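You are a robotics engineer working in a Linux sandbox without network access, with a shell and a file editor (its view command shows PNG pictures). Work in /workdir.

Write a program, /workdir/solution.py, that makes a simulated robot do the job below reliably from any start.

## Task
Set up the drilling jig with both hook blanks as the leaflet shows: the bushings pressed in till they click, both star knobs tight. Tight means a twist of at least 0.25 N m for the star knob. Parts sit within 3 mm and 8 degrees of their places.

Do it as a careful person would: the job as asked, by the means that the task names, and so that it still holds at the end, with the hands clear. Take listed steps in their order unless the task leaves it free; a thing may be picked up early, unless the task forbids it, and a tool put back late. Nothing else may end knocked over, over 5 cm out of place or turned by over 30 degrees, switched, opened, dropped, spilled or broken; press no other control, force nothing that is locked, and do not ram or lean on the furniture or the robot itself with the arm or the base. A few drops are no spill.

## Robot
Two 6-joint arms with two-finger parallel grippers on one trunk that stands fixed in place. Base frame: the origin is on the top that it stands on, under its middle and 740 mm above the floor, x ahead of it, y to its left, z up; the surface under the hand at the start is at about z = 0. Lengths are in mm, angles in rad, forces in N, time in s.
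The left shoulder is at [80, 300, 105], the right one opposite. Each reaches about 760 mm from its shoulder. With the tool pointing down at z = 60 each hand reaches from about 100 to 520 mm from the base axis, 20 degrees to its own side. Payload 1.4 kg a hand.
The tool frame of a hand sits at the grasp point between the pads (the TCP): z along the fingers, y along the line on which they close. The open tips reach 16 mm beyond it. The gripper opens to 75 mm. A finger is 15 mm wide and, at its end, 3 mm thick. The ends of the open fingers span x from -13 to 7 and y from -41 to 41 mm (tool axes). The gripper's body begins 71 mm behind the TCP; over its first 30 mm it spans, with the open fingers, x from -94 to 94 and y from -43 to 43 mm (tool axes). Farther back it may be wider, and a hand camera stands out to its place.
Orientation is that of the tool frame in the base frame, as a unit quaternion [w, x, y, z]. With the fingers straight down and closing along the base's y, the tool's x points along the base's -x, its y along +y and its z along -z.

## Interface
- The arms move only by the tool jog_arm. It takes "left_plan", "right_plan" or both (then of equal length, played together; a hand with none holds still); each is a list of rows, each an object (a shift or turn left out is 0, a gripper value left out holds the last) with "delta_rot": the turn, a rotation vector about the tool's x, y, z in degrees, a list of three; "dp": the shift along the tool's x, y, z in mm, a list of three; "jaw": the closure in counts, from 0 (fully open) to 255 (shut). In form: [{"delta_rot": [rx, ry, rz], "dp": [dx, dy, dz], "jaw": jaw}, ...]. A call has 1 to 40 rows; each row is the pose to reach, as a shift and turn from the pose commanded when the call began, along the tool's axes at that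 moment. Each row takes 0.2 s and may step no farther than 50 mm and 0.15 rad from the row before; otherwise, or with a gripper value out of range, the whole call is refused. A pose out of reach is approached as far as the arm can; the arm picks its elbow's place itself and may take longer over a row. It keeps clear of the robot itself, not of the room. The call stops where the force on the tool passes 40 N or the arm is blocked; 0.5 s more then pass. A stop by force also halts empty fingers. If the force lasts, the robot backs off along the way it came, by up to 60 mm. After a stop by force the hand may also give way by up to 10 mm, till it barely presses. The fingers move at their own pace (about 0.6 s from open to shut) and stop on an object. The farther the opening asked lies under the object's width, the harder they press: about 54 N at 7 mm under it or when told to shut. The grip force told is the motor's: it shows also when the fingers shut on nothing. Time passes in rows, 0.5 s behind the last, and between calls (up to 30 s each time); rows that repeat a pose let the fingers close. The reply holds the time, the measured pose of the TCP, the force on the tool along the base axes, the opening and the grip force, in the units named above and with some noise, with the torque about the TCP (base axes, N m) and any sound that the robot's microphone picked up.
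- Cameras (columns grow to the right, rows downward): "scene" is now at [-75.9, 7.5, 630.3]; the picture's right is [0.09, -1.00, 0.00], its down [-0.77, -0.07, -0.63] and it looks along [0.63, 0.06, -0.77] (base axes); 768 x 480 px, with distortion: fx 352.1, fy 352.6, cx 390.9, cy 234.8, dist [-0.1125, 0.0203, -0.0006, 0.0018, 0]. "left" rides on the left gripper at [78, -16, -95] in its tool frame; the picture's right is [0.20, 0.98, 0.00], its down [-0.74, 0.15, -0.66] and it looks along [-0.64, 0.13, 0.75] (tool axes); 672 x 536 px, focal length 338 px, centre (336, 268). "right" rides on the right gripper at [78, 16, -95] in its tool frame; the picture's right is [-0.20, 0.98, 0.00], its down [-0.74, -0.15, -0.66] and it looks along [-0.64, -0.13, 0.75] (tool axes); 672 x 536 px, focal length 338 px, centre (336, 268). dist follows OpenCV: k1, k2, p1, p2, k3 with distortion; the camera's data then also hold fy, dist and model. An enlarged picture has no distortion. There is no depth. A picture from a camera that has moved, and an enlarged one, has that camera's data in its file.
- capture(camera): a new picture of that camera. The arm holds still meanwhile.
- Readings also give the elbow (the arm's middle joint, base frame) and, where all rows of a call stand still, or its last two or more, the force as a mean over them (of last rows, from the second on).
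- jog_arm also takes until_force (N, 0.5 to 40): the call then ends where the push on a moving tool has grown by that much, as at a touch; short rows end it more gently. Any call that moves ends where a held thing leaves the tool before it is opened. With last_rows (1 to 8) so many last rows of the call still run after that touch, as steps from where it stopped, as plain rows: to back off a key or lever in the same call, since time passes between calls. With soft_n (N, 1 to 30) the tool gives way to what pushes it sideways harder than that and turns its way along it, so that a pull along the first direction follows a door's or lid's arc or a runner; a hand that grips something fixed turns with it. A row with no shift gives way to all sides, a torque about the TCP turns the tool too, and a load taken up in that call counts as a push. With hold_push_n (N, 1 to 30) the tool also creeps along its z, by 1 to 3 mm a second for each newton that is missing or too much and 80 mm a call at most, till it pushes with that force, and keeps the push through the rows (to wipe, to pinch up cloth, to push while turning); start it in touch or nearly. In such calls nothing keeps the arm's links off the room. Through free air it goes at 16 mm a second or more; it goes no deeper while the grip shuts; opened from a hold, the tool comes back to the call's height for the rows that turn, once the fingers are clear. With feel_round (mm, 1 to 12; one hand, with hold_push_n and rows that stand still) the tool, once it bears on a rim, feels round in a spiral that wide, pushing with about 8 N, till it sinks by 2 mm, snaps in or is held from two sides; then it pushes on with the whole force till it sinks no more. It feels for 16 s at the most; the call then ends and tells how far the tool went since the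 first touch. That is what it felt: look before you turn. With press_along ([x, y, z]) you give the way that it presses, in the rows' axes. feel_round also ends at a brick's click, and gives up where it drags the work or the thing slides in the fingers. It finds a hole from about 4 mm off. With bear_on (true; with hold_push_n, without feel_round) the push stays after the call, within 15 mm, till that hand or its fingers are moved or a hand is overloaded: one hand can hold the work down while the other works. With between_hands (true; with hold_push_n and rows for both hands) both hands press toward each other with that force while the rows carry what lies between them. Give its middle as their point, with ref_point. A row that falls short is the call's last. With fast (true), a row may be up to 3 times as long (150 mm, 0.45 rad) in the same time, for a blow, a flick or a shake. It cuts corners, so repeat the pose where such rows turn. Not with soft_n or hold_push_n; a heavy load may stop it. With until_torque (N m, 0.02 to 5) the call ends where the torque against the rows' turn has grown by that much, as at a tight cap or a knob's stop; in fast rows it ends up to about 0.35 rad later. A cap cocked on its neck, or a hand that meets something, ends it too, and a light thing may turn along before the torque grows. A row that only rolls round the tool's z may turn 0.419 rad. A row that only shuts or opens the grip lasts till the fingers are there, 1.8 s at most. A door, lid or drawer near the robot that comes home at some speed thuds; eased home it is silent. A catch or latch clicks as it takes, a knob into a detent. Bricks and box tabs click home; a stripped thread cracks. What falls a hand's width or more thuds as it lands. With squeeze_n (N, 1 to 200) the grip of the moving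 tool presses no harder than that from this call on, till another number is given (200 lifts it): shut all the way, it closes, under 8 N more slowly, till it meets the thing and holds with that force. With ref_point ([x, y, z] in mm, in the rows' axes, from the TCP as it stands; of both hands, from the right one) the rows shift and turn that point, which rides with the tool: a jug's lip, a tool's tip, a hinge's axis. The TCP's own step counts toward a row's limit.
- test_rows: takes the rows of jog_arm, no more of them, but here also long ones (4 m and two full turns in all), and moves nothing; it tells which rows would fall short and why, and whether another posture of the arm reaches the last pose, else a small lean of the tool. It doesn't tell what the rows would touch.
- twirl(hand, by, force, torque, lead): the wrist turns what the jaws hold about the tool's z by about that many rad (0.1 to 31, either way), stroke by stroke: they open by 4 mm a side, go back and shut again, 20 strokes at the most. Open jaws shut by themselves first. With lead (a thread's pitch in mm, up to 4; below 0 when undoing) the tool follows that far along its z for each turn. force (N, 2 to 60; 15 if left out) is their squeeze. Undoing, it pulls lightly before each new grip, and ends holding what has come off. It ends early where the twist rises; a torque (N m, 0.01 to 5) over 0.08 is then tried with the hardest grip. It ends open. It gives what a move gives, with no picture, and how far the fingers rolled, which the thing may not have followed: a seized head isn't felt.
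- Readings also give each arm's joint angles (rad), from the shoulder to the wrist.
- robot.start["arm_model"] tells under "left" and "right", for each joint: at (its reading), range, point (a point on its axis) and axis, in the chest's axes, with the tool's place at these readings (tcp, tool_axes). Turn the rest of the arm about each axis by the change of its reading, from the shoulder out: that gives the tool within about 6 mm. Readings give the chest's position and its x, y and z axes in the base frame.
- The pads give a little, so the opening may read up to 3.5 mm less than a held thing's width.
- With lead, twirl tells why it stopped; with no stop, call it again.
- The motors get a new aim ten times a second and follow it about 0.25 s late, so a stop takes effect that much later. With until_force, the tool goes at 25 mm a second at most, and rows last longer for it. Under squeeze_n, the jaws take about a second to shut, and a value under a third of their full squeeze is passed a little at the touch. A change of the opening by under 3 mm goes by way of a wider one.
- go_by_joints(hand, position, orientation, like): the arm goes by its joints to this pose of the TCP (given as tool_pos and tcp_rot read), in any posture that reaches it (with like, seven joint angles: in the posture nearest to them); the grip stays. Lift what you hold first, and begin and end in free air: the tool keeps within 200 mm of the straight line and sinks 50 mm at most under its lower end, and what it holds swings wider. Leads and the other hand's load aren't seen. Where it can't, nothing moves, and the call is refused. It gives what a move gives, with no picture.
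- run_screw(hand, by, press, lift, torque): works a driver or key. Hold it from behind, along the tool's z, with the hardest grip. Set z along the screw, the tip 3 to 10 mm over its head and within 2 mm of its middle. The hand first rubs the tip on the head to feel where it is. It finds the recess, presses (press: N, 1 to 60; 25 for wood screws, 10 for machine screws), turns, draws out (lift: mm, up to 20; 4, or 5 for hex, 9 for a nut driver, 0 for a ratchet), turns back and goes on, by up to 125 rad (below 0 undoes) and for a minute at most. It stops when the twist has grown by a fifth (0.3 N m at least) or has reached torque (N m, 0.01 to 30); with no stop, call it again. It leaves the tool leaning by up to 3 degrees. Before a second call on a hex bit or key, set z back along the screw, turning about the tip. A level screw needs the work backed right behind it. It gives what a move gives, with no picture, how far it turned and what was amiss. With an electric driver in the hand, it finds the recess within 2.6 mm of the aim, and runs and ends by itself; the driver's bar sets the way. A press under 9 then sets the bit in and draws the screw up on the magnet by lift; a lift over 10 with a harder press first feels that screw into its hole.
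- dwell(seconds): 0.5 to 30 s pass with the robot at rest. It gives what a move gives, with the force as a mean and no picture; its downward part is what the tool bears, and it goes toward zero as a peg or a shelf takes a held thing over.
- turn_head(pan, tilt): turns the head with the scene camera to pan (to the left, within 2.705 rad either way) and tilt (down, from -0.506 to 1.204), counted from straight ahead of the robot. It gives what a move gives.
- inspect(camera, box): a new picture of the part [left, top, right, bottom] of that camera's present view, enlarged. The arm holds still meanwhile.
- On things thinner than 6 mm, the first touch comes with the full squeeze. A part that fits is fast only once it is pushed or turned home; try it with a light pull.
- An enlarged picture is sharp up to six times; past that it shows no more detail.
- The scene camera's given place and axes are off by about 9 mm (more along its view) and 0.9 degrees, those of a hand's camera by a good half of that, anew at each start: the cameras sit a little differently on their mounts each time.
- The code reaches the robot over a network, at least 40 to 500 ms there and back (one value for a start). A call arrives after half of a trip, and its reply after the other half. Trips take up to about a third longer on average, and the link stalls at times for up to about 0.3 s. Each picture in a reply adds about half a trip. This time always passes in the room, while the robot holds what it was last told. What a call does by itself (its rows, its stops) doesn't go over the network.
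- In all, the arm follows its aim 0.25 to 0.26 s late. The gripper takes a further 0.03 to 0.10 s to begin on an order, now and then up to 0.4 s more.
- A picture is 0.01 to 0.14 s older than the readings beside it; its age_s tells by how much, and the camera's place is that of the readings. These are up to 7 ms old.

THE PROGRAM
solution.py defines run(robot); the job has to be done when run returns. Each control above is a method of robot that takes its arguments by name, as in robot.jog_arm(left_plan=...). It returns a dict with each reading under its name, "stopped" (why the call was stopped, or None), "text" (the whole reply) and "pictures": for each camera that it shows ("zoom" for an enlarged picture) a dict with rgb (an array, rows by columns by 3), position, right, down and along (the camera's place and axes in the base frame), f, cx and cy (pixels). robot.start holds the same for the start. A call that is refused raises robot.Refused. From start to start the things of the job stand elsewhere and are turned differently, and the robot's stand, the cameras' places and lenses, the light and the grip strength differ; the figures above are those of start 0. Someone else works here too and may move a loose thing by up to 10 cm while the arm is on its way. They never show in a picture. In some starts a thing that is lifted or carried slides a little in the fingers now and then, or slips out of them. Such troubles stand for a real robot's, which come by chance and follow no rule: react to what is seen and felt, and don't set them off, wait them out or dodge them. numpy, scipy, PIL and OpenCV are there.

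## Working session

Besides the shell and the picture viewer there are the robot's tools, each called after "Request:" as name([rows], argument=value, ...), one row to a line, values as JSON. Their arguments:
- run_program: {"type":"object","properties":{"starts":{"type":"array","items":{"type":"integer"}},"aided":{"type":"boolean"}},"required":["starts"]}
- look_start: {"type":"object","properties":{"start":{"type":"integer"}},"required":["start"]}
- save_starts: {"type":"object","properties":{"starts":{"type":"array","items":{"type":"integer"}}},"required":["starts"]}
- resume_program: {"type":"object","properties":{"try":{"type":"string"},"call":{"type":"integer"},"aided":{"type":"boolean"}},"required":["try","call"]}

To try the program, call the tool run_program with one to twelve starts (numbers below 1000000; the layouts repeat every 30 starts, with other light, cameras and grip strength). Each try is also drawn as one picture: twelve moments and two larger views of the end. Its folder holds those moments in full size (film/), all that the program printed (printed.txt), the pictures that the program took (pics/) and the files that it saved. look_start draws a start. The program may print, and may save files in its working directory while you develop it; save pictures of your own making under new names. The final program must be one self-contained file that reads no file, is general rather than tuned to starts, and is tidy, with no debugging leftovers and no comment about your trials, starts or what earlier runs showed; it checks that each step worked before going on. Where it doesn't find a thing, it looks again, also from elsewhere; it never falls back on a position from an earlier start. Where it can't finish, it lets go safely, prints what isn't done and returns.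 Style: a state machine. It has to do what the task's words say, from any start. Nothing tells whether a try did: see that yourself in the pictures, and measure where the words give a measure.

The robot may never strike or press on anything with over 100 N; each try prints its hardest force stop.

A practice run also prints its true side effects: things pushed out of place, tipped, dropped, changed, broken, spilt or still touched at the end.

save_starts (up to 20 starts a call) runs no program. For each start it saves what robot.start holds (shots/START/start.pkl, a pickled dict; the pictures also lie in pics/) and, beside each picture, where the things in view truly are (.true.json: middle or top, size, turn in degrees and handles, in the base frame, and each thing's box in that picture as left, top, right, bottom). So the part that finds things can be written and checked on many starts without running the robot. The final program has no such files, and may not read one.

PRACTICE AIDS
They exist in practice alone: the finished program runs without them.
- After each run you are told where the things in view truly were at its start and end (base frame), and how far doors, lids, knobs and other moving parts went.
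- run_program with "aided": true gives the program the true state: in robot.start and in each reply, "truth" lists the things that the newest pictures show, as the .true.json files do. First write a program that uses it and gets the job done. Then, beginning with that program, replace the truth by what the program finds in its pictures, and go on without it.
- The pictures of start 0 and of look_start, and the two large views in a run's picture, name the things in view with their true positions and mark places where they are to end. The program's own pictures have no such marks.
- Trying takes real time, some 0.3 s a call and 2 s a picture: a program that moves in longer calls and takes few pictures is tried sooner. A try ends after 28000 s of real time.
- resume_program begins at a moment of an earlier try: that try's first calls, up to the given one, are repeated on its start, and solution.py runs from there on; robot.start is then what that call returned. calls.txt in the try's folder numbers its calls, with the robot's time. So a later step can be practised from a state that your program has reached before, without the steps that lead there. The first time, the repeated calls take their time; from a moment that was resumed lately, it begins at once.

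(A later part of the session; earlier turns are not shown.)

```bash
cd /workdir; sed -n 1,260p src/j_job.py
```

```text
# ---------------------------------------------------------------------------
# The job
# ---------------------------------------------------------------------------

State = enum.Enum('State', 'ORIENT SURVEY CHOOSE SEARCH EXAMINE APPROACH GRASP HAND_OVER CARRY SET_DOWN '
                           'INSERT CHECK PRESS RUN_DOWN TIGHTEN RECOVER GIVE_UP FINISH END')

PATIENCE = 14       # how often a state may come up within one step of the leaflet
HEAD_POSES = ((0.0, 0.86), (0.2, 0.8), (-0.2, 0.8), (0.0, 0.95))
SPIRALS = ((3.0, 3), (3.8, 4), (4.6, 5), (5.6, 6))     # radius and rounds
ASTRAY = 7.0        # a part this far beside its seat is aimed anew
TIGHT_TWIST = 0.55  # as read, which leaves room for the joints' friction in the reading


def vantage(arm, bearing, radius, height, spin):
    """A posture with the fingers down, given from the arm's pedestal."""
    foot = pose(arm.model.site[:3, 3] * (1, 1, 0))
    return arm.above(foot @ turn(Z, bearing) @ shift(radius, 0, height) @ turn(Z, spin) @ turn(Y, 180 * DEG), 0)


def screwed(knob, angle):
    """The displacement of a knob that is turned down its stud by an angle, or by each of many."""
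    spin = turn(Z, -angle)
    spin[..., Z, 3] = -LEAD * angle
    return pose(knob[:3, 3]) @ spin @ pose(-knob[:3, 3])


class Job:
    def __init__(self, robot):
        self.link, self.world = Link(robot), World()
        self.arms = [Arm(self.link, 'left', 1), Arm(self.link, 'right', -1)]
        self.sight = Sight(self.link, self.world, self.arms)
        self.seat = self.part = self.planner = self.transfer = self.arm = None
        self.oriented = False
        self.visits = Counter()

    def run(self, state=State.ORIENT):
        while state is not State.END:
            self.visits[state] += 1
            if self.visits[state] > PATIENCE:
                state = State.GIVE_UP
            try:
                state = getattr(self, state.name.lower())()
            except FAILURES as trouble:
                print(f'{state.name.lower()}: {trouble}')
                self.note_mishap(state)
                state = State.RECOVER

    # States

    def orient(self):
        """Find the board and the leaflet, and learn the errors of each arm."""
        for arm in self.arms:
            arm.follow([PARKED], jaw=FULL_OPENING)
        self.sight.locate_board(*HEAD_POSES[(self.visits[State.ORIENT] - 1) % len(HEAD_POSES)])
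        for arm in self.arms:
            outward = self.world.things['base'].pose[:3, 3] - arm.model.site[:3, 3]
            for spin in (40 * DEG, -40 * DEG):
                arm.travel(vantage(arm, math.atan2(outward[Y], outward[X]), 240, 150, spin * arm.side), self.world.terrain())
                if not arm.model.sightings:
                    self.sight.locate_fingers(arm)
                self.sight.look(arm)
            if not arm.model.sightings:
                raise Trouble(f'the {arm.name} camera does not show the board')
            self.park(arm)
        self.oriented = True
        return State.SURVEY

    def survey(self):
        """Look over the whole table for the loose parts."""
        self.use(None)
        self.sight.survey()
        return State.CHOOSE

    def choose(self):
        """Take the next seat of the leaflet, and a loose part and a grip for it.

        A pop is the sound of a bushing that leaves its catch, so the bushings then come up again.
        """
        if self.link.pops:
            self.link.pops = 0
            for seat in self.world.seats:
                if seat.kind is BUSHING:
                    seat.done = seat.fast = False
        self.seat = next((seat for seat in self.world.seats if not seat.done), None)
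        if not self.seat:
            return State.TIGHTEN
        if self.seat.part:
            return State.RUN_DOWN if self.seat.kind is KNOB else State.PRESS
        parts = self.world.loose(self.seat.kind)
        if not parts:
            return State.SEARCH
        if self.part not in parts:
            self.part = max(parts, key=lambda part: part.pose[Y, 3])
        self.planner = Planner(self.world, self.arms, self.part, self.seat)
        self.transfer = self.planner.transfer()
        return State.APPROACH if self.transfer else State.EXAMINE

    def search(self):
        """Look with the hands' cameras where the scene camera cannot see."""
        kind = self.seat.kind
        for radius, spins, bearings in ((190, (75, -75), (-35, 35)), (330, (0,), (-70, -35, 0, 35, 70))):
            for arm in self.arms[::-1]:
                self.use(arm)
                for bearing, spin in itertools.product(bearings, spins):
                    with contextlib.suppress(NoWay):
                        arm.travel(vantage(arm, bearing * DEG, radius, 190, spin * DEG), self.world.terrain())
                        self.sight.take_stock([self.sight.look(arm)], kind, arm)
                    if self.world.loose(kind):
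                        return State.CHOOSE
        print(f'No {kind.name} is to be seen.')
        return State.SURVEY if self.visits[State.SEARCH] < 3 else State.GIVE_UP

    def examine(self):
        """Look closely, each time from another side, at a part for which no grip has been found."""
        arm, tool = self.planner.pointing(self.part.pose[:3, 3], 110, FULL_OPENING, range(-45, 46, 15))
        arm.mishaps.append(tool)
        self.use(arm).travel(arm.solve(tool), self.world.terrain(), FULL_OPENING)
        self.sight.locate(arm, self.part)
        return State.CHOOSE

    def approach(self):
        """Hover over the part and locate it closely; the best grip may then be another."""
        part, earlier = self.part, self.transfer
        arm = self.use(earlier.arm)
        arm.travel(arm.above(earlier.pick, part.kind.clearance(part.pose) + 35), self.world.terrain(), earlier.opening)
        self.sight.locate(arm, part)
        if self.part_sits():
            return State.CHECK
        self.transfer = self.planner.transfer(earlier)
        if not self.transfer:
            return State.EXAMINE
        distance, angle = gap(self.transfer.pick, earlier.pick)
        same = self.transfer.arm is arm and self.transfer.opening == earlier.opening
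        return State.GRASP if same and distance < 20 and angle < 25 * DEG else State.APPROACH

    def grasp(self):
        """Go down to the part, shut the fingers on it and lift it."""
        arm, part = self.arm, self.part
        rise, on_part = part.kind.clearance(part.pose), inv(part.pose) @ self.transfer.pick
        arm.glide(withdrawn(self.transfer.pick, rise))
        slant = 0.2 if np.abs(part.pose[Z, :3]).max() > 0.9999 else 2
        if not self.sight.refit(arm, self.sight.close_up(arm, part), part, (2, 2, 0.3 + slant / 3, slant, slant, 2)):
            return State.APPROACH
        pick = part.pose @ on_part
        arm.settle(withdrawn(pick, rise), 3)
        if arm.glide(pick, pace=8, may_touch=True, until_force=14) and gap(arm.tool, pick)[0] > 4:
            raise Trouble(f'the fingers met something on their way to the {part.kind.name}')
        arm.settle(pick, 1.5)
        arm.set_jaw(0)
        if not self.grips_part():
            raise Trouble(f'the fingers shut to {arm.width:.1f} mm on the {part.kind.name}')
        arm.held, arm.hold = part, turn(Z, self.transfer.skew) @ inv(arm.tool) @ part.pose
        arm.rise(max(rise, self.depth_of_part()), pace=12)
        self.sight.check_hold(arm)
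        return State.HAND_OVER if self.transfer.goal is Goal.HAND else State.CARRY

    def hand_over(self):
        """Let the other hand take an overturned part by its face, to put it down face up."""
        giver = self.arm
        offer, transfer = self.planner.meeting(giver)
        giver.travel(giver.solve(offer), self.terrain_for(giver))
        self.sight.check_hold(giver)
        taker, on_part = transfer.arm, inv(offer @ giver.hold) @ transfer.pick
        taker.travel(taker.solve(transfer.pick @ shift(z=-STAND_OFF)), self.terrain_for(taker), FULL_OPENING)
        try:
            self.take_over(giver, transfer, on_part)
        finally:
            idle = giver if self.arm is taker else taker
            idle.set_jaw(FULL_OPENING, may_touch=True)
            idle.glide(idle.tool @ shift(z=min(gap(idle.tool, self.part.pose)[0] - STAND_OFF - 50, 0)), pace=15, may_touch=True)
            self.park(idle)
        self.sight.check_hold(taker)
        self.transfer = self.planner.way_out(transfer)
        return State.CARRY

    def carry(self):
        """Bring the part over its seat, or over the place where it is to be put down."""
        arm, final = self.arm, self.transfer.goal is Goal.SEAT
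        goal = self.over_seat(self.seat.entry + 6) if final else shift(z=15) @ self.transfer.put
        arm.travel(arm.above(goal, 8), self.world.terrain(without=self.part))
        arm.glide(goal, pace=10)
        return State.INSERT if final else State.SET_DOWN

    def set_down(self):
        """Put the part on the ground, to be taken up with another grip."""
        arm, part = self.arm, self.part
        self.sight.look(arm)
        self.sight.check_hold(arm)
        drop = self.planner.terrain.room(apply(part.pose, part.kind.shape.vertices), 0, 0)
        arm.glide(shift(z=-drop) @ arm.tool, pace=5, may_touch=True, until_force=8)
        self.let_go()
        return State.CHOOSE

    def insert(self):
        """Feel the part into the mouth of its seat, and push it down."""
        arm, seat, part = self.arm, self.seat, self.part
        clicks = self.link.clicks
        self.aim()
        if not (self.find_mouth() and self.slide_down()):
            arm.rise(max(seat.entry - self.misfit(part.pose)[1], 0) + 8, pace=6)
            if self.visits[State.INSERT] % 4 == 0:
                raise Trouble(f'the {seat.name} does not go in from this grip')
            return State.INSERT
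        if part.kind is BUSHING:
            seat.fast = self.click_home(clicks, (10,))
        if part.kind is KNOB:
            self.start_thread()
        self.let_go()
        return State.CHECK

    def check(self):
        """See whether the part sits in its seat."""
        arm, seat, part = self.arm, self.seat, self.part
        rest = seat.let_go if part.kind is KNOB else 0
        left_at, goal = part.pose, shift(z=rest) @ part.kind.nearest_twin(self.world.seat_pose(seat), part.pose)
        part.pose = goal
        view = self.sight.look(arm)
        self.locate_jig(view)
        # A blank's outline tells little of its height, but one that is too high would seem to lie aside.
        doubt = (2, 2, 0.3, 0.5, 0.5, 2) if part.kind is BLANK else (1.5, 1.5, 2.5, 2, 2, 2)
        seen = self.sight.refit(arm, view if part.kind.long else self.sight.close_up(arm, part), part, doubt)
        if not (seat.fast or seen and self.part_sits()):
            part.pose = part.pose if seen else left_at
            self.sight.locate(arm, part)
            if not self.part_sits():
                print(f'The {seat.name} is not in its place yet.')
                return State.CHOOSE
        above = self.misfit(part.pose)[1]
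        part.pose = pose((*part.pose[:2, 3], goal[Z, 3])) @ turn(Z, heading(part.pose))
        seat.part = part
        # A bushing that stays flush under the fingertips' push has clicked unheard.
        presses = self.visits[State.PRESS]
        if part.kind is KNOB or part.kind is BUSHING and not seat.fast and not (presses and above < min(presses, 2.5)):
            return State.CHOOSE
        return self.step_done()

    def press(self):
        """Push a bushing home with the shut fingertips."""
        seat, part = self.seat, self.seat.part
        self.part, self.planner = part, Planner(self.world, self.arms, part, seat)
        arm, tool = self.planner.pointing(part.pose[:3, 3] + UP * part.kind.size[Z] / 2, TIP, 0, range(-24, 25, 8))
        tool = tool @ shift(-1)
        self.use(arm).travel(arm.above(tool, 25), self.world.terrain(), 0)
        self.sight.look(arm)
        arm.glide(shift(z=6) @ tool, pace=8)
        arm.settle(shift(z=6) @ tool, 1)
        clicks = self.link.clicks
        seat.fast = self.click_home(clicks, (4, 10, 18, 28))
        arm.rise(30, pace=10)
        arm.set_jaw(FULL_OPENING / 2)
        seat.part = None
        return State.CHECK

    def run_down(self):
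        """Screw a knob down to just over the bar, which would tip if only one knob bore on it."""
        self.wind(self.seat, max(self.height_of(self.seat) - 0.9, 0.2))
        return self.step_done() if self.height_of(self.seat) < 3.5 else State.RUN_DOWN
```

```bash
cd /workdir; sed -n 260,500p src/j_job.py; cat dev/log.py
```

```text
    def tighten(self):
        """Tighten the knobs in turn, till neither gives any more."""
        knobs = [seat for seat in self.world.seats[::-1] if seat.kind is KNOB]
        self.seat = next((seat for seat in knobs if not seat.fast), None)
        if not self.seat:
            return State.FINISH
        angle, tight = self.wind(self.seat, max(self.height_of(self.seat), 0) + 2.5, home=True)
        if angle > 0.6:
            for seat in knobs:
                seat.fast = False
        self.seat.fast = tight and self.height_of(self.seat) < 2.5
        return State.CHOOSE

    def recover(self):
        """Get the hand clear, put down what it holds, and look at the table anew."""
        if not self.oriented:
            return State.ORIENT
        arm = self.arm
        if arm and arm.held and self.grips_part():
            arm.rise(max(self.depth_of_part(), 0), pace=8)
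            self.transfer = self.planner.way_out(self.transfer)
            return State.CARRY
        if arm and arm.held:
            self.world.remove(arm.held)
            arm.held = None
        if arm:
            arm.set_jaw(min(max(arm.width + 12, 30), FULL_OPENING), may_touch=True)
            if arm.tool[Z, 3] < 110:
                arm.rise(25, pace=8, may_touch=True)
        return State.SURVEY

    def give_up(self):
        """Lower what is held till it touches, let go and draw back."""
        arm = self.arm
        with contextlib.suppress(*FAILURES):
            if arm and arm.held:
                arm.glide(shift(z=-arm.held.kind.lowest(arm.held.pose)) @ arm.tool, pace=5, may_touch=True, until_force=10)
        with contextlib.suppress(*FAILURES):
            if arm and arm.held:
                self.let_go()
        return State.FINISH

    def finish(self):
        """Take the hands clear and report."""
        with contextlib.suppress(*FAILURES):
            self.use(None)
        undone = [f'the {seat.name} is not ' + ('in place' if not seat.part else 'tight' if seat.kind is KNOB else 'pressed home')
                  for seat in self.world.seats if not seat.done or seat.kind is KNOB and not seat.fast]
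        print(f'Not done: {"; ".join(undone)}.' if undone else 'The jig is set up.')
        return State.END

    # Parts of the states

    def step_done(self):
        self.seat.done = True
        for record in (self.visits, self.sight.phantoms, *(arm.mishaps for arm in self.arms)):
            record.clear()
        return State.CHOOSE

    def note_mishap(self, state):
        """Make the next try differ from the one that failed."""
        if self.transfer and state in (State.APPROACH, State.GRASP, State.HAND_OVER):
            self.transfer.arm.mishaps.append(self.transfer.pick)
        elif state in (State.CARRY, State.SET_DOWN, State.INSERT) and self.grips_part():
            self.arm.mishaps.append(self.transfer.put)
        elif state is State.RUN_DOWN and self.visits[state] % 3 == 0:
            self.seat.part = None

    def terrain_for(self, arm):
        """All that an arm may meet, the other arm included unless it is parked."""
        others = [other.limb_bodies() for other in self.arms if other is not arm and not other.parked]
        return self.world.terrain(arm.held, *others)

    def park(self, arm):
        if not arm.parked:
            arm.travel(PARKED, self.terrain_for(arm), jaw=FULL_OPENING)

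    def use(self, arm):
        """Only one arm works at a time."""
        for other in self.arms:
            if other is not arm:
                self.park(other)
        self.arm = arm
        return arm

    def grips_part(self):
        return self.transfer.pinch.fits(self.arm.width)

    def depth_of_part(self):
        """How far the part has to rise to be clear of all that is round it."""
        return -self.planner.terrain.room(apply(self.part.pose, self.part.kind.bulk), 2, 8)

    def let_go(self):
        arm, part = self.arm, self.part
        arm.held = None
        arm.set_jaw(self.transfer.opening)
        arm.rise(part.kind.clearance(part.pose), pace=10)
        arm.follow([arm.above(arm.tool, 20)])

    def take_over(self, giver, transfer, on_part):
        """Steer the other hand onto the offered part and shut it."""
        taker, part = transfer.arm, self.part
        for back, doubt in ((STAND_OFF / 2, (7, 7, 7, 3, 3, 3)), (0, (2, 2, 2, 1.5, 1.5, 1.5))):
            if not self.sight.refit(taker, self.sight.capture(taker), part, doubt):
                raise Trouble(f'the {part.kind.name} is not seen in the other hand')
            taker.glide(part.pose @ on_part @ shift(z=1.5 - back), pace=8)
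        taker.set_jaw(0)
        if not transfer.pinch.fits(taker.width):
            raise Trouble(f'the fingers shut to {taker.width:.1f} mm on the {part.kind.name}')
        giver.held, taker.held, taker.hold = None, part, inv(taker.tool) @ part.pose
        self.arm, self.transfer = taker, transfer

    def over_seat(self, height):
        """The tool's pose that holds the part so high over its seat."""
        goal = self.part.kind.nearest_twin(self.world.seat_pose(self.seat), self.transfer.put @ self.arm.hold)
        return shift(z=height) @ goal @ inv(self.arm.hold)

    def misfit(self, T):
        """By how much a pose of the part lies, at most, beside and over its seat."""
        kind = self.part.kind
        miss = apply(T, kind.bulk) - apply(kind.nearest_twin(self.world.seat_pose(self.seat), T), kind.bulk)
        return norm(miss[:, :2], axis=1).max(), miss[:, Z].max()

    def part_sits(self):
        """Whether the part lies in its seat, if only loosely."""
        return np.all(np.less(self.misfit(self.part.pose), self.seat.leeway))

    def height_of(self, seat):
        return (seat.part.pose - self.world.seat_pose(seat))[Z, 3]

    def locate_jig(self, view):
        """The jig has some play in its cleats, and each part in the jig."""
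        world, sideways = self.world, (0.7, 0.7, 0.02, 0.01, 0.01, 0.3)
        self.sight.refit(self.arm, view, world.things['base'], sideways, riders=world.seated())
        if self.seat.host != 'base':
            self.sight.refit(self.arm, view, world.host(self.seat), sideways)

    def aim(self):
        """Steer the part close over its seat."""
        arm, seat = self.arm, self.seat
        for _ in range(3):
            arm.jog(arm.spiral(arm.tool, *SPIRALS[0]), may_touch=True)
            self.locate_jig(self.sight.look(arm))
            self.sight.check_hold(arm)
            goal = self.over_seat(seat.entry + 5)
            distance, angle = gap(goal, arm.tool)
            if distance < 5 and angle * self.part.kind.radius < 3:
                break
            arm.glide(goal, pace=8)

    def find_mouth(self):
        """Circle on the rim with a light touch, aiming anew after each spiral. Tells whether the part has entered."""
        arm, seat = self.arm, self.seat
        centre = self.over_seat(seat.entry + 1.5)
        for spiral in SPIRALS:
            arm.press(1.5, arm.spiral(centre, *spiral))
            borne = self.sight.borne_pose(arm)
            aside, above = self.misfit(borne)
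            if aside > ASTRAY or above < seat.entry - 2.4:
                return aside <= ASTRAY
            move = self.part.kind.nearest_twin(self.world.seat_pose(seat), borne) @ inv(borne)
            middle = borne[:3, 3]
            centre = about(middle, UP * heading(move), (apply(move, middle) - middle) * (1, 1, 0)) @ arm.tool
        return False

    def slide_down(self):
        """Push the part on, wriggling it past whatever it catches on. Tells whether it is near its place."""
        arm, seat, stalls, stalled = self.arm, self.seat, 0, False
        while stalls < 3:
            height, swing = arm.tool[Z, 3], (2 + stalls) * DEG if seat.kind.long else 0
            arm.press(1.5 if stalled else 4, arm.spiral(arm.tool, 2 + 1.5 * stalls, 2 + stalls, swing))
            stalled = height - arm.tool[Z, 3] < 1.5
            stalls += stalled
            if self.misfit(self.part.pose)[1] < seat.let_go + 2.5 + 2 * stalls:
                break
        aside, above = self.misfit(self.sight.borne_pose(arm))
        return aside < ASTRAY and above < min(seat.entry - 2.4, seat.let_go + 8)

    def click_home(self, clicks, forces):
        """Press ever harder till one more click is heard, then ease off. Tells whether it was heard."""
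        arm = self.arm
        for force in forces:
            if self.link.clicks == clicks:
                arm.press(force, [arm.joints] * 6)
        arm.press(1.5, [arm.joints] * 5)
        return self.link.clicks > clicks

    def start_thread(self):
        """Give the held knob its first turn, as far as the wrist allows."""
        arm = self.arm
        postures = arm.solve(screwed(self.part.pose, np.arange(1, 13) * STROKE_STEP) @ arm.tool)
        arm.jog(postures[np.cumprod(arm.slack(postures) > 0.06) > 0], may_touch=True, until_torque=0.35)

    def wind(self, seat, depth, home=False):
        """Screw a knob down by a depth, or till it resists. Tells how far it turned, and if it was turned home."""
        knob, terrain = seat.part, self.world.terrain(without=seat.part)
        arm, stroke = plan_stroke(sorted(self.arms, key=lambda arm: arm is not self.arm), terrain, knob.pose)
        self.use(arm).travel(arm.above(knob.pose @ stroke[0], 35), self.world.terrain(), KNOB_OPENING)
        self.locate_jig(self.sight.look(arm))
        knob.pose = pose((*self.world.seat_pose(seat)[:2, 3], knob.pose[Z, 3]), knob.pose[:3, :3])
        arm.glide(knob.pose @ stroke[0], pace=8)
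        step = STROKE_STEP / 2 if home else STROKE_STEP
        wanted, turned, ended = depth / LEAD, 0.0, False
        for _ in range(40):
            arm.set_jaw(0)
            if not 30 < arm.width < 44:
                raise Trouble(f'the fingers shut to {arm.width:.1f} mm on the {seat.name}')
            angles = np.arange(0, min((len(stroke) - 2) * STROKE_STEP, wanted - turned) + step, step)
            tools = screwed(knob.pose, angles) @ arm.tool
            if arm.jog(arm.solve(tools[1:]), may_touch=True, until_torque=0.4):
                ended = not home or self.strain_knob(knob)
            angle = angles[np.argmin(gap(tools, arm.tool)[1])]
            knob.pose, turned = shift(z=-LEAD * angle) @ knob.pose, turned + angle
            arm.set_jaw(KNOB_OPENING, may_touch=True)
            if ended or turned > wanted - step:
                break
            arm.jog(arm.solve(knob.pose @ stroke[:round(angle / STROKE_STEP) + 1:2])[::-1], fast=True)
        arm.rise(35, pace=12)
        self.sight.look(arm)
        if not self.sight.refit(arm, self.sight.close_up(arm, knob), knob, (0.7, 0.7, 2, 0.1, 0.1, 8), spins=KNOB.spins):
            raise Trouble(f'the {seat.name} is not seen on its stud')
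        return turned, ended

    def strain_knob(self, knob):
        """Turn on by small steps, reading the twist at rest. Tells whether it has become tight."""
        arm = self.arm
        for _ in range(10):
            posture = arm.solve(screwed(knob.pose, 0.03) @ arm.tool)
            if arm.twist > TIGHT_TWIST or arm.slack(posture) < 0.02:
                break
            arm.jog([posture], may_touch=True)
        return arm.twist > TIGHT_TWIST


def run(robot):
    Job(robot).run()
# ---- development only: logging
import pickle, time, traceback
np.set_printoptions(precision=2, suppress=True, linewidth=200)
LOG = {'calls': [], 'fits': [], 'states': []}
SHAPES = {id(v): k for k, v in dict(TABLE=TABLE, BOARD=BOARD, FITTINGS=FITTINGS, BASE=BASE, LEAFLET=LEAFLET, POST=POST, PEDESTAL=PEDESTAL, FOOT=FOOT, PALM=PALM).items()}
SHAPES.update({id(v): f'FINGERS[{k}]' for k, v in FINGERS.items()}); SHAPES.update({id(v): f'LIMBS[{k}]' for k, v in enumerate(LIMBS)})
for _n in ('PLATE', 'BLANK', 'BAR', 'BUSHING', 'KNOB'):
    SHAPES[id(eval(_n))] = _n; SHAPES[id(eval(_n).shape)] = _n + '.shape'
    SHAPES.update({id(g): f'{_n}.grips[{k}]' for k, g in enumerate(eval(_n).grips)})
NOW = {'job': None, 'truth': None}
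VERBOSE = True
say, TRACE = print, []
def print(*a): TRACE.append(' '.join(map(str, a)))
_call = Link.call
def call(self, control, **kw):
    reply = _call(self, control, **kw)
    n = len(LOG['calls']) + 1
    for name, p in reply.get('pictures', {}).items(): p['file'] = f'{n + 1:03d}_{name}.png'
    if reply.get('truth'): NOW['truth'] = reply['truth']
    LOG['calls'].append((control, kw, {k: v for k, v in reply.items() if k not in ('pictures', 'truth')}))
    if control == 'test_rows': print(f'    #{n} test', reply['text'][:60], '...', reply['text'][-70:])
    elif control not in ('capture', 'inspect', 'turn_head') and VERBOSE:
        h = kw.get('hand') or ('left' if 'left_plan' in kw else 'right'); arm = NOW['job'].arms[h == 'right']
        rows = kw.get(h + '_plan', [])
        extra = [l for l in reply['text'].split('\n') if not l.startswith(('time:', 'left_', 'right_', 'chest', 'head', 'left joints', 'right joints', 'truth'))]
        print(f"    #{n} t{reply['time']:.1f} {control[:5]} {h[0]} n{len(rows)}", {k: v for k, v in kw.items() if 'plan' not in k and k != 'press_along'} or '', 'tool', arm.tool[:3, 3], 'F', reply[h + '_wrist_force'], 'Tz', reply[h + '_torque'][2], 'w', arm.width, reply[h + '_grasp_force'], reply['stopped'] or '', ' | '.join(extra)[:400])
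    return reply
Link.call = call
_view = View.__init__
def view_init(self, picture, T):
    _view(self, picture, T); self.meta = {k: v for k, v in picture.items() if k != 'rgb'}
View.__init__ = view_init
def packed(bodies): return {n: (SHAPES.get(id(s)), T.copy()) for n, (s, T) in bodies.items()}
_align = align
def align(views, bodies, names, pivot, sigma, axes=np.eye(3), riders=(), **kw):
    t = time.process_time(); fit = _align(views, bodies, names, pivot, sigma, axes, riders, **kw)
    LOG['fits'].append(dict(views=[(v.meta, v.pose.copy()) for v in views], bodies=packed(bodies), names=list(names), pivot=np.array(pivot, float), sigma=np.array(sigma, float), axes=axes.copy(), riders=list(riders), move=fit.move, support=fit.support, count=fit.count))
    if VERBOSE and names[0] not in ('part', 'leaflet'): print(f"      fit{len(LOG['fits']) - 1} {views[0].meta.get('file')} {names[0]} sup {fit.support:.2f} n{fit.count}", (apply(fit.move, pivot) - pivot) @ axes, rot_vector(fit.move) @ axes / DEG, f'{time.process_time() - t:.1f}s')
    return fit
def freeze(o, seen):
    if isinstance(o, Link): return ('@', 'LINK')
    if isinstance(o, (Planner, Terrain)): return None
    if isinstance(o, Counter): return ('@', 'Counter()')
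    if isinstance(o, View): return ('@view', o.meta, o.pose.copy(), o.rgb.shape)
    if isinstance(o, Goal): return ('@', 'Goal.' + o.name)
    if isinstance(o, State): return ('@', 'State.' + o.name)
    if isinstance(o, (Shape, Kind, Grip)): return ('@', SHAPES[id(o)])
    if isinstance(o, (list, tuple)): return type(o)(freeze(x, seen) for x in o)
    if isinstance(o, dict): return {k: freeze(v, seen) for k, v in o.items()}
    if hasattr(o, '__dict__'):
        if id(o) in seen: return ('@ref', seen[id(o)])
        seen[id(o)] = len(seen)
        return ('@obj', type(o).__name__, seen[id(o)], freeze(o.__dict__, seen))
    return o
def thaw(o, seen, link):
    if isinstance(o, tuple) and o and isinstance(o[0], str) and o[0].startswith('@'):
        if o[0] == '@': return link if o[1] == 'LINK' else eval(o[1])
        if o[0] == '@view': return View({**o[1], 'rgb': np.zeros(o[3])}, o[2])
        if o[0] == '@ref': return seen[o[1]]
        x = seen[o[2]] = object.__new__(eval(o[1])); x.__dict__.update(thaw(o[3], seen, link)); return x
    if isinstance(o, (list, tuple)): return type(o)(thaw(x, seen, link) for x in o)
    if isinstance(o, dict): return {k: thaw(v, seen, link) for k, v in o.items()}
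    return o
def logged(state):
    inner = getattr(Job, state.name.lower())
    def method(self):
        n = len(LOG['calls']); tr = self.transfer
        LOG['states'].append((n, state.name, freeze(self, {}), {k: v for k, v in self.link.readings.items() if k not in ('pictures', 'truth', 'arm_model')}))
        print(f"== [{len(LOG['states']) - 1}] call {n} t{self.link.readings['time']:.0f} {state.name}", self.seat.name if self.seat else '', f'{tr.arm.name} lean {math.degrees(math.atan2(-tr.pick[2, 0], -tr.pick[2, 2])):.0f} skew {tr.skew / DEG:.0f} pinch {tr.pinch.centre} {tr.pinch.axis} {tr.goal.name}' if tr and state.name in ('APPROACH', 'GRASP') else '')
        try: return inner(self)
        except Exception as e:
            if not isinstance(e, Trouble): print('BUG', traceback.format_exc()[-900:].replace('\n', '\n   '))
            raise
    setattr(Job, state.name.lower(), method)
for _s in State:
    if _s is not State.END: logged(_s)
_finds = Finder.finds
def finds(self, *a):
    t = time.process_time(); out = _finds(self, *a)
    LOG.setdefault('finds', []).append(dict(view=(self.view.meta, self.view.pose.copy()), kind=SHAPES[id(self.kind)], colour=MATERIALS[self.colour], bodies=packed(self.bodies), args=a, out=[(f.pose, f.score) for f in out]))
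    print(f"      find{len(LOG['finds']) - 1} {self.view.meta.get('file')} {self.kind.name} {MATERIALS[self.colour]} {time.process_time() - t:.1f}s", *(f"| {f.score:.2f} {f.pose[:3, 3].round(1)} t{math.degrees(math.acos(np.clip(f.pose[2, 2], -1, 1))):.0f} y{heading(f.pose) / DEG:.0f}" for f in out if f.score > .15))
    return out
Finder.finds = finds
_misfit = Job.misfit
def misfit(self, T):
    out = _misfit(self, T); print('   misfit', np.round(out, 1)); return out
Job.misfit = misfit
_wind = Job.wind
def wind(self, seat, depth, **kw):
    z = seat.part.pose[2, 3]; out = _wind(self, seat, depth, **kw); print(' knob', seat.name, round(out[0], 2), out[1], 'counted', round(z - LEAD * out[0], 2), 'seen', seat.part.pose[:3, 3]); return out
Job.wind = wind
RESUME = None
def run(robot):
    NOW['truth'] = robot.start.get('truth')
    job, state = Job(robot), State.ORIENT
    if RESUME:
        import base64, zlib
        n, name, frozen, readings = pickle.loads(zlib.decompress(base64.b64decode(RESUME)))
        link = job.link; link.readings = {**readings, **robot.start}
        fresh = job; job = thaw(frozen, {}, link); state = State[name]
        for a, b in [(job, fresh), (job.sight, fresh.sight), (job.world, fresh.world), *zip(job.arms, fresh.arms), *zip(job.world.seats, fresh.world.seats)]:
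            for k, v in b.__dict__.items(): a.__dict__.setdefault(k, v)
        if job.part and job.seat and job.part.name in job.world.things: job.planner = Planner(job.world, job.arms, job.part, job.seat)
    NOW['job'] = job
    try:
        job.run(state)
    except Exception:
        say(traceback.format_exc()[-600:]); print(traceback.format_exc())
    finally:
        for arm in job.arms: print(arm.name, 'errors', arm.model.errors[:3], arm.model.errors[3:] / DEG, 'mount', arm.mount[:3, 3])
        LOG['world'] = packed(job.world.bodies())
        pickle.dump(LOG, open('log.pkl', 'wb')); open('trace.txt', 'w').write('\n'.join(TRACE) + '\n')
        say(' / '.join(t[:110] for t in TRACE if not t.startswith((' ', '==', 'left errors', 'right errors')))[-700:])
```

```bash
cd /workdir; cat tools/fliptest.py tools/fake.py tools/sub.py; cat dev/meet.py | head -60
```

```text
exec(open('/workdir/tools/plantest.py').read().rsplit('if __name__',1)[0])
for n in map(int,sys.argv[1:]):
    r,arms=setup(n); w=r.w; rng=np.random.default_rng(n)
    for seat in w.seats[:4]:
        parts=w.loose(seat.kind)
        if not parts: continue
        part=parts[0]
        if seat.kind.long:
            for roll in (180,180,90):
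                for _ in range(200):
                    T=shift(rng.uniform(-120,60),(1 if seat.kind is PLATE else -1)*rng.uniform(130,300))@turn(Z,rng.uniform(0,6.3))@turn(X,roll*DEG)
                    ter=w.terrain(part)
                    if ter.height(apply(T,seat.kind.bulk),3).max()<23: break
                part.pose=shift(z=-ter.room(apply(T,seat.kind.shape.points),0,0))@T
                t=time.time(); c=chain(r,arms,part,seat)
                say(n,seat.name,roll,part.pose[:3,3].round(),f'y{heading(part.pose)/DEG:.0f}',c,f'{time.time()-t:.1f}s')
        part.pose=w.seat_pose(seat); seat.part=part
# offline logic test: python tools/fake.py LAYOUT [slip]   (no physics, ideal arms)
import glob,sys,json,os
exec(''.join(open(f).read() for f in sorted(glob.glob('/workdir/src/*.py'))+['/workdir/dev/log.py']))
NAMED={'red nest plate':PLATE,'guide bar':BAR,'hook blank':BLANK,'drill bushing':BUSHING,'star knob':KNOB}
class Fake:
    class Refused(Exception): pass
    def __init__(s,n,events=()):
        tr=json.load(open(f'/workdir/shots/{n}/pics/000_scene.true.json'))['things']; s.w=World(); s.events=dict(events); s.n=0; s.t=0
        b=np.array([o for o in tr if 'board' in o['name']][0]['centre'])*[1,1,0]; s.B=shift(*-b); s.rng=np.random.default_rng(n)
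        seen=list(tr)
        for cam in('left','right'):
            for o in json.load(open(f'/workdir/shots/{n}/pics/000_{cam}.true.json'))['things']:
                if all(o['centre']!=p['centre'] for p in seen): seen.append(o)
        for r in glob.glob(f'/workdir/runs/01[02]_start{n}/log.pkl'): seen=pickle.load(open(r,'rb'))['truth']
        s.w.add('post',POST,s.B)
        for side in BOTH: s.w.add(f'p{side}',PEDESTAL,s.B@shift(60,300*side,105)); s.w.add(f'f{side}',FOOT,s.B@shift(60,300*side,105))
        for o in seen:
            if 'leaflet' in o['name']: s.w.add('leaflet',LEAFLET,pose((o['centre']-b)*[1,1,0])@turn(Z,(o['yaw']+90)*DEG)@shift(-95))
        ter=s.w.terrain()
        for o in seen:
            if o['name'] in NAMED:
                k=NAMED[o['name']]; T=pose(o['centre']-b)@turn(Z,o['yaw']*DEG)@turn(X,o['tilt']*DEG if k.round or o['tilt']>45 else 0)
                s.w.add_part(k,shift(z=-ter.room(apply(T,k.shape.points),-2,0))@T)
        s.tool={h:s.B@shift(399,300*side,130)@turn(Y,180*DEG) for h,side in(('left',1),('right',-1))}; s.width={'left':75.,'right':75.}; s.held={}; s.tq=0
        s.mount={h:Arm(None,h,side).mount for h,side in(('left',1),('right',-1))}; s.head=(0,.86); s.start=s.reply()
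    def reply(s,**kw):
        r={'time':s.t,'stopped':None,'text':''}
        for h,T in s.tool.items():
            T=inv(s.B)@T; r.update({h+'_tool_pos':T[:3,3].tolist(),h+'_tcp_rot':np.roll(Rotation.from_matrix(T[:3,:3]).as_quat(),1).tolist(),h+'_gripper_width':round(s.width[h],1),h+'_wrist_force':[0,0,0],h+'_torque':[0,0,round(s.tq,2)],h+'_grasp_force':0})
        return {**r,**kw}
    def test_rows(s,**kw): return {'text':'every row is in reach','stopped':None}
    def turn_head(s,pan,tilt): s.head=(pan,tilt); return s.reply()
    def capture(s,camera): return {'pictures':{camera:s.shot(camera,None)},'text':'','stopped':None}
    def inspect(s,camera,box): return {'pictures':{'zoom':s.shot(camera,box)},'text':'','stopped':None}
    def shot(s,cam,box):
        W,H,f=(768,480,352) if cam=='scene' else (672,536,338); cx,cy=W/2,H/2; bodies=s.w.bodies()
        if cam=='scene': T=s.B@shift(-76,7,630)@turn(Z,s.head[0])@turn(Y,s.head[1])@pose((0,0,0),np.array([[0,0,1],[-1,0,0],[0,-1,0.]]))
        else:
            T=s.tool[cam]@s.mount[cam]; side=1 if cam=='left' else -1
            bodies.update({f'f{k}':(FINGERS[k,k==side],s.tool[cam]@shift(y=k*s.width[cam]/2)) for k in BOTH})
        if box: z=W/(box[2]-box[0]); f*=z; cx=(cx-box[0])*z; cy=(cy-box[1])*z
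        p=dict(rgb=np.zeros((H,W,3)),f=f,cx=cx,cy=cy); v=View(p,T); d=Drawing(v,bodies)
        n=d.planes@T[:3,:3].T; n/=-norm(n,axis=1)[:,None]-1e-12; tone=COLOURS[d.materials,:3].copy(); tone[:,0]+=0.35*(n@np.array([-.3,.3,.9])-.8)
        rgb=np.exp(tone@inv(TONE).T)[d.face]-8; Tb=inv(s.B)@T
        return {**p,'rgb':np.clip(cv2.GaussianBlur(rgb,(0,0),.7)+s.rng.normal(size=rgb.shape)*2,0,255).astype(np.uint8),'position':Tb[:3,3],'right':Tb[:3,0],'down':Tb[:3,1],'along':Tb[:3,2]}
    def seat_of(s,part):
        for seat in s.w.seats:
            if seat.kind is part.kind and (seat.host=='base' or any(o.name==seat.host and o.part for o in s.w.seats)):
                G=s.w.seat_pose(seat)
                if norm((G-part.pose)[:2,3])<1.6 and part.pose[2,3]<G[2,3]+seat.entry+8 and part.pose[2,2]>.98: return seat,G
        return None,None
    def jog_arm(s,left_plan=None,right_plan=None,hold_push_n=None,until_torque=None,fast=False,**kw):
        h='left' if left_plan else 'right'; rows=left_plan or right_plan; T0=s.tool[h]; out={}; s.n+=1; s.t+=.2*len(rows)+.5; side=1 if h=='left' else -1
        Ts=[T0@pose(r['dp'],rot_matrix(np.array(r['delta_rot'])*DEG)) for r in rows]; assert 0<len(rows)<=40
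        d,a=gap(np.array([T0,*Ts[:-1]]),np.array(Ts))
        if d.max()>50*(3 if fast else 1) or a.max()>.15*(3 if fast else 1): raise s.Refused(f'row too long {d.max()} {a.max()}')
        ev=s.events.get(s.n)
        if 'jaw' in rows[0]:
            want=75*(1-rows[0]['jaw']/255)
            if h in s.held and want>s.width[h]+2:
                p,_=s.held.pop(h); seat,G=s.seat_of(p); s.tq=0
                if seat: seat.part=p; p.pose=shift(z=min(p.pose[2,3]-G[2,3],7.3) if p.kind is KNOB else 0)@p.kind.nearest_twin(G,p.pose)
                else: s.settle(p)
            if h not in s.held:
                for p in s.w.things.values():
                    if p.kind and want<s.width[h]:
                        P=apply(inv(T0)@p.pose,p.shape.points); P=P[(np.abs(P[:,0]+2)<9)&(P[:,2]<16)&(P[:,2]>-10)&(np.abs(P[:,1])<s.width[h]/2+1)]
                        if len(P) and np.ptp(P[:,1])>want+1:
                            s.held[h]=(p,shift(y=-(P[:,1].max()+P[:,1].min())/2)@inv(T0)@p.pose); want=np.ptp(P[:,1])-1
                s.width[h]=want
        for T in Ts:
            q=joints_for(side,inv(s.B@shift(60,300*side,105))@T)
            if np.minimum(q-LOWER,UPPER-q).min()<-.02: out['text']='out of reach'; break
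            prev=s.tool[h]; s.tool[h]=T
            if h in s.held:
                p,hold=s.held[h]; on=any(x.part is p for x in s.w.seats) and p.kind is KNOB
                if on:
                    ang=rot_vector(T@inv(prev))[2]; p.pose=shift(z=ang*1.25/2/math.pi)@p.pose@turn(Z,ang)
                    if p.pose[2,3]<70.5:
                        s.tq+=-ang*9 if not until_torque else .2; p.pose[2,3]=70.5
                        if until_torque: out['stopped']='torque'; break
                else:
                    p.pose=T@hold
                    for x in s.w.seats:
                        if x.part is p: x.part=None
        if h in s.held and hold_push_n:
            p,hold=s.held[h]; seat,G=s.seat_of(p)
            if seat and s.rng.random()<.7: dz=G[2,3]+seat.let_go-p.pose[2,3]; out['heard']='snap' if hold_push_n>20 and s.rng.random()<.5 else None
            else: dz=-s.w.terrain(p).room(apply(p.pose,p.shape.points),0,0)-1
            s.tool[h]=shift(z=dz)@s.tool[h]; p.pose=s.tool[h]@hold
        elif hold_push_n:
            s.tool[h]=shift(z=-6*(hold_push_n<10))@s.tool[h]; out['heard']='snap' if hold_push_n>20 else None
        if h in s.held and len(rows)>6 and not hold_push_n and not until_torque and s.events.get('slip',0)>s.rng.random():
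            p,_=s.held.pop(h); s.width[h]=0; p.pose=shift(-60,-50)@p.pose; s.settle(p); out['stopped']='the held thing left the tool'
        return s.reply(**out)
    def settle(s,p):
        for ax in ([Z] if p.kind.round else [Y,Z]):
            t=turn_onto(p.pose[:3,ax],UP*np.sign(p.pose[2,ax]))
            if norm(t)<.5: p.pose=about(p.pose[:3,3],t)@p.pose
        p.pose=shift(z=-s.w.terrain(p).room(apply(p.pose,p.shape.points),-2,0))@p.pose
if __name__=='__main__':
    os.makedirs(f'/tmp/fake{sys.argv[1]}',exist_ok=True); os.chdir(f'/tmp/fake{sys.argv[1]}'); t=time.time()
    r=Fake(int(sys.argv[1]),{'slip':float(sys.argv[2])} if len(sys.argv)>2 else {}); run(r)
    say(f'sim {r.t:.0f}s real {time.time()-t:.0f}s pictures',sum(c[0] in('capture','inspect') for c in LOG['calls']),[s.name for s in r.w.seats if not s.part])
def sub(p,*pairs):
    p='/workdir/'+p; s=open(p).read()
    for a,b in pairs:
        assert a in s,(p,a)
        s=s.replace(a,b)
    open(p,'w').write(s)
def run(robot):
    job=Job(robot); link=job.link; left,right=job.arms
    for a in job.arms: a.follow([PARKED])
    def tool(side,x,y,z,spin): return shift(x,y,z)@turn(X,side*90*DEG)@turn(Z,spin)
    for spinl,spinr,dx in ((180,180,45),(90,90,45),(180,90,45),(180,180,0)):
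        L=tool(1,280,13,200,spinl*DEG); R=tool(-1,280+dx,-13,200,spinr*DEG)
        if left.slack(left.solve(L))<0: L=L@turn(Z,math.pi)
        if right.slack(right.solve(R))<0: R=R@turn(Z,math.pi)
        print(left.solve(L).round(2),right.solve(R).round(2))
        left.follow([left.solve(L)],jaw=52); right.follow([right.solve(R@shift(z=-100))],jaw=70)
        rows=as_rows(inv(right.reading)@links(-1,right.solve(np.array([R@shift(z=z) for z in range(-90,31,10)])))[-1])
        print(spinl,spinr,dx,link.call('test_rows',right_plan=rows)['text'])
        right.follow([PARKED])
    link.capture('scene')
```

```bash
cd /workdir; cat tools/plantest.py; export OMP_NUM_THREADS=1; time python tools/fliptest.py 0 1
```

```text
exec(open('/workdir/tools/fake.py').read().split("if __name__")[0])
def setup(n):
    r=Fake(n); link=Link(r); arms=[Arm(link,'left',1),Arm(link,'right',-1)]
    for a in arms: a.model.site=r.B@a.stand
    return r,arms
def lean(T): return math.degrees(math.acos(np.clip(-T[2,2],-1,1)))
def chain(r,arms,part,seat):
    out=[]; T0=part.pose
    for k in range(5):
        P=Planner(r.w,arms,part,seat); t=P.transfer()
        if not t: out.append('NONE'); break
        out.append(f'{t.arm.name[0]} w{t.pinch.width} s{t.skew/DEG:.0f} lean {lean(t.pick):.0f}>{lean(t.put):.0f}')
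        if t.goal is Goal.SEAT: break
        if t.goal is Goal.HAND:
            t.arm.held,t.arm.hold=part,turn(Z,t.skew)@inv(t.pick)@part.pose
            try: offer,t2=P.meeting(t.arm)
            except NoWay: out.append('NOMEET'); break
            part.pose=offer@t.arm.hold; t.arm.held=None; t2.arm.hold=inv(t2.pick)@part.pose; out[-1]+=f' MEET {(part.pose[:3,3]-r.B[:3,3]).round()} x{part.pose[:3,0].round(1)} z{part.pose[:3,2].round(1)}'; t=P.way_out(t2); t.pick=t2.pick
        part.pose=t.put@turn(Z,t.skew)@inv(t.pick)@part.pose
        r.settle(part); out[-1]+=f' at {part.pose[:2,3].round()} t{math.degrees(math.acos(np.clip(part.pose[2,2],-1,1))):.0f}'
    part.pose=T0; return out
if __name__=='__main__':
  for n in map(int,sys.argv[1:]):
    r,arms=setup(n); w=r.w
    for seat in w.seats:
        parts=w.loose(seat.kind)
        if not parts: say(n,seat.name,'no part'); continue
        part=max(parts,key=lambda p:p.pose[1,3]); t=time.time(); c=chain(r,arms,part,seat)
        if len(c)>1 or 'NONE' in c or c[0].split()[2]!='s0': say(n,seat.name,part.pose[:3,3].round(),f't{math.degrees(math.acos(np.clip(part.pose[2,2],-1,1))):.0f}',c,f'{time.time()-t:.1f}s')
        part.pose=w.seat_pose(seat); seat.part=part
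0 nest plate 180 [ -5. 176.  23.] y15 ['l w52 s0 lean 0>180 MEET [240.  50. 205.] x[0. 0. 1.] z[-0. -1.  0.] at [-200. -165.] t0', 'l w52 s0 lean 15>15 at [-50. 275.] t0', 'l w52 s0 lean 0>0'] 0.7s
0 nest plate 180 [-117.  268.   23.] y-31 ['l w52 s0 lean 15>165 MEET [240. -50. 205.] x[ 0.2 -0.1  1. ] z[-0.3 -1.   0. ] at [-200. -165.] t0', 'l w52 s0 lean 15>15 at [-50. 275.] t0', 'l w52 s0 lean 0>0'] 0.7s
0 nest plate 90 [-11. 254.  45.] y-164 ['l w8 s0 lean 0>90 MEET [240.  50. 205.] x[0.5 0.  0.9] z[ 0. -1.  0.] at [-68.   2.] t90', 'r w52 s0 lean 47>52 MEET [340. -50. 205.] x[-0.4 -0.4  0.9] z[-0.7  0.7  0. ] at [  0. 200.] t0', 'l w52 s0 lean 8>8'] 0.6s
0 guide bar 180 [  48. -269.   27.] y1 ['r w28 s0 lean 0>180 MEET [240. -50. 205.] x[-0. -0.  1.] z[0. 1. 0.] at [ 50. 275.] t0', 'l w28 s0 lean 8>8'] 0.4s
0 guide bar 180 [ -88. -277.   27.] y-165 ['r w28 s0 lean 0>180 MEET [240. -50. 205.] x[ 0.  0. -1.] z[0. 1. 0.] at [ 50. 275.] t0', 'l w28 s0 lean 8>8'] 0.4s
0 guide bar 90 [ -66. -202.   33.] y10 ['r w10 s0 lean 0>90 MEET [290. -50. 205.] x[-0.5  0.  -0.9] z[-0.  1.  0.] at [  0. 275.] t0', 'l w28 s0 lean 8>8'] 0.4s
1 nest plate 180 [-28. 292.  23.] y52 ['l w52 s0 lean 0>180 MEET [240.  50. 205.] x[0. 0. 1.] z[ 0. -1.  0.] at [-200.   55.] t0', 'l w52 s0 lean 30>30'] 0.6s
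1 nest plate 180 [ 51. 183.  23.] y153 ['l w52 s0 lean 0>180 MEET [240. -50. 205.] x[-0. -0. -1.] z[-0.3 -1.   0. ] at [-118.  -98.] t90', 'r w52 s0 lean 30>60 MEET [340. -50. 205.] x[ 0.4  0.4 -0.9] z[-0.7  0.7 -0. ] at [-50. 275.] t0', 'l w52 s0 lean 0>0'] 0.6s
1 nest plate 90 [ 29. 200.  45.] y-162 ['l w8 s0 lean 8>90 MEET [240.   0. 205.] x[0.3 0.  1. ] z[ 0. -1.  0.] at [-118.  -48.] t90', 'r w52 s0 lean 40>52 MEET [340. -50. 205.] x[-0.4 -0.4  0.9] z[-0.7  0.7  0. ] at [-50. 275.] t0', 'l w52 s0 lean 8>8'] 0.6s
1 guide bar 180 [-115. -258.   27.] y-166 ['r w28 s0 lean 0>180 MEET [240. -50. 205.] x[ 0.  0. -1.] z[0. 1. 0.] at [ 50. 275.] t0', 'l w28 s0 lean 8>8'] 0.4s
1 guide bar 180 [ -61. -264.   27.] y109 ['r w28 s0 lean 0>180 MEET [240. -50. 205.] x[-0. -0.  1.] z[0. 1. 0.] at [ 50. 275.] t0', 'l w28 s0 lean 8>8'] 0.4s
1 guide bar 90 [ -83. -175.   33.] y-89 ['r w10 s0 lean 0>90 MEET [240. -50. 205.] x[ 0.  0. -1.] z[-0.7  0.7  0. ] at [ 50. 275.] t0', 'l w28 s0 lean 8>8'] 0.4s
real	0m8.662s
user	0m8.476s
sys	0m0.176s
```

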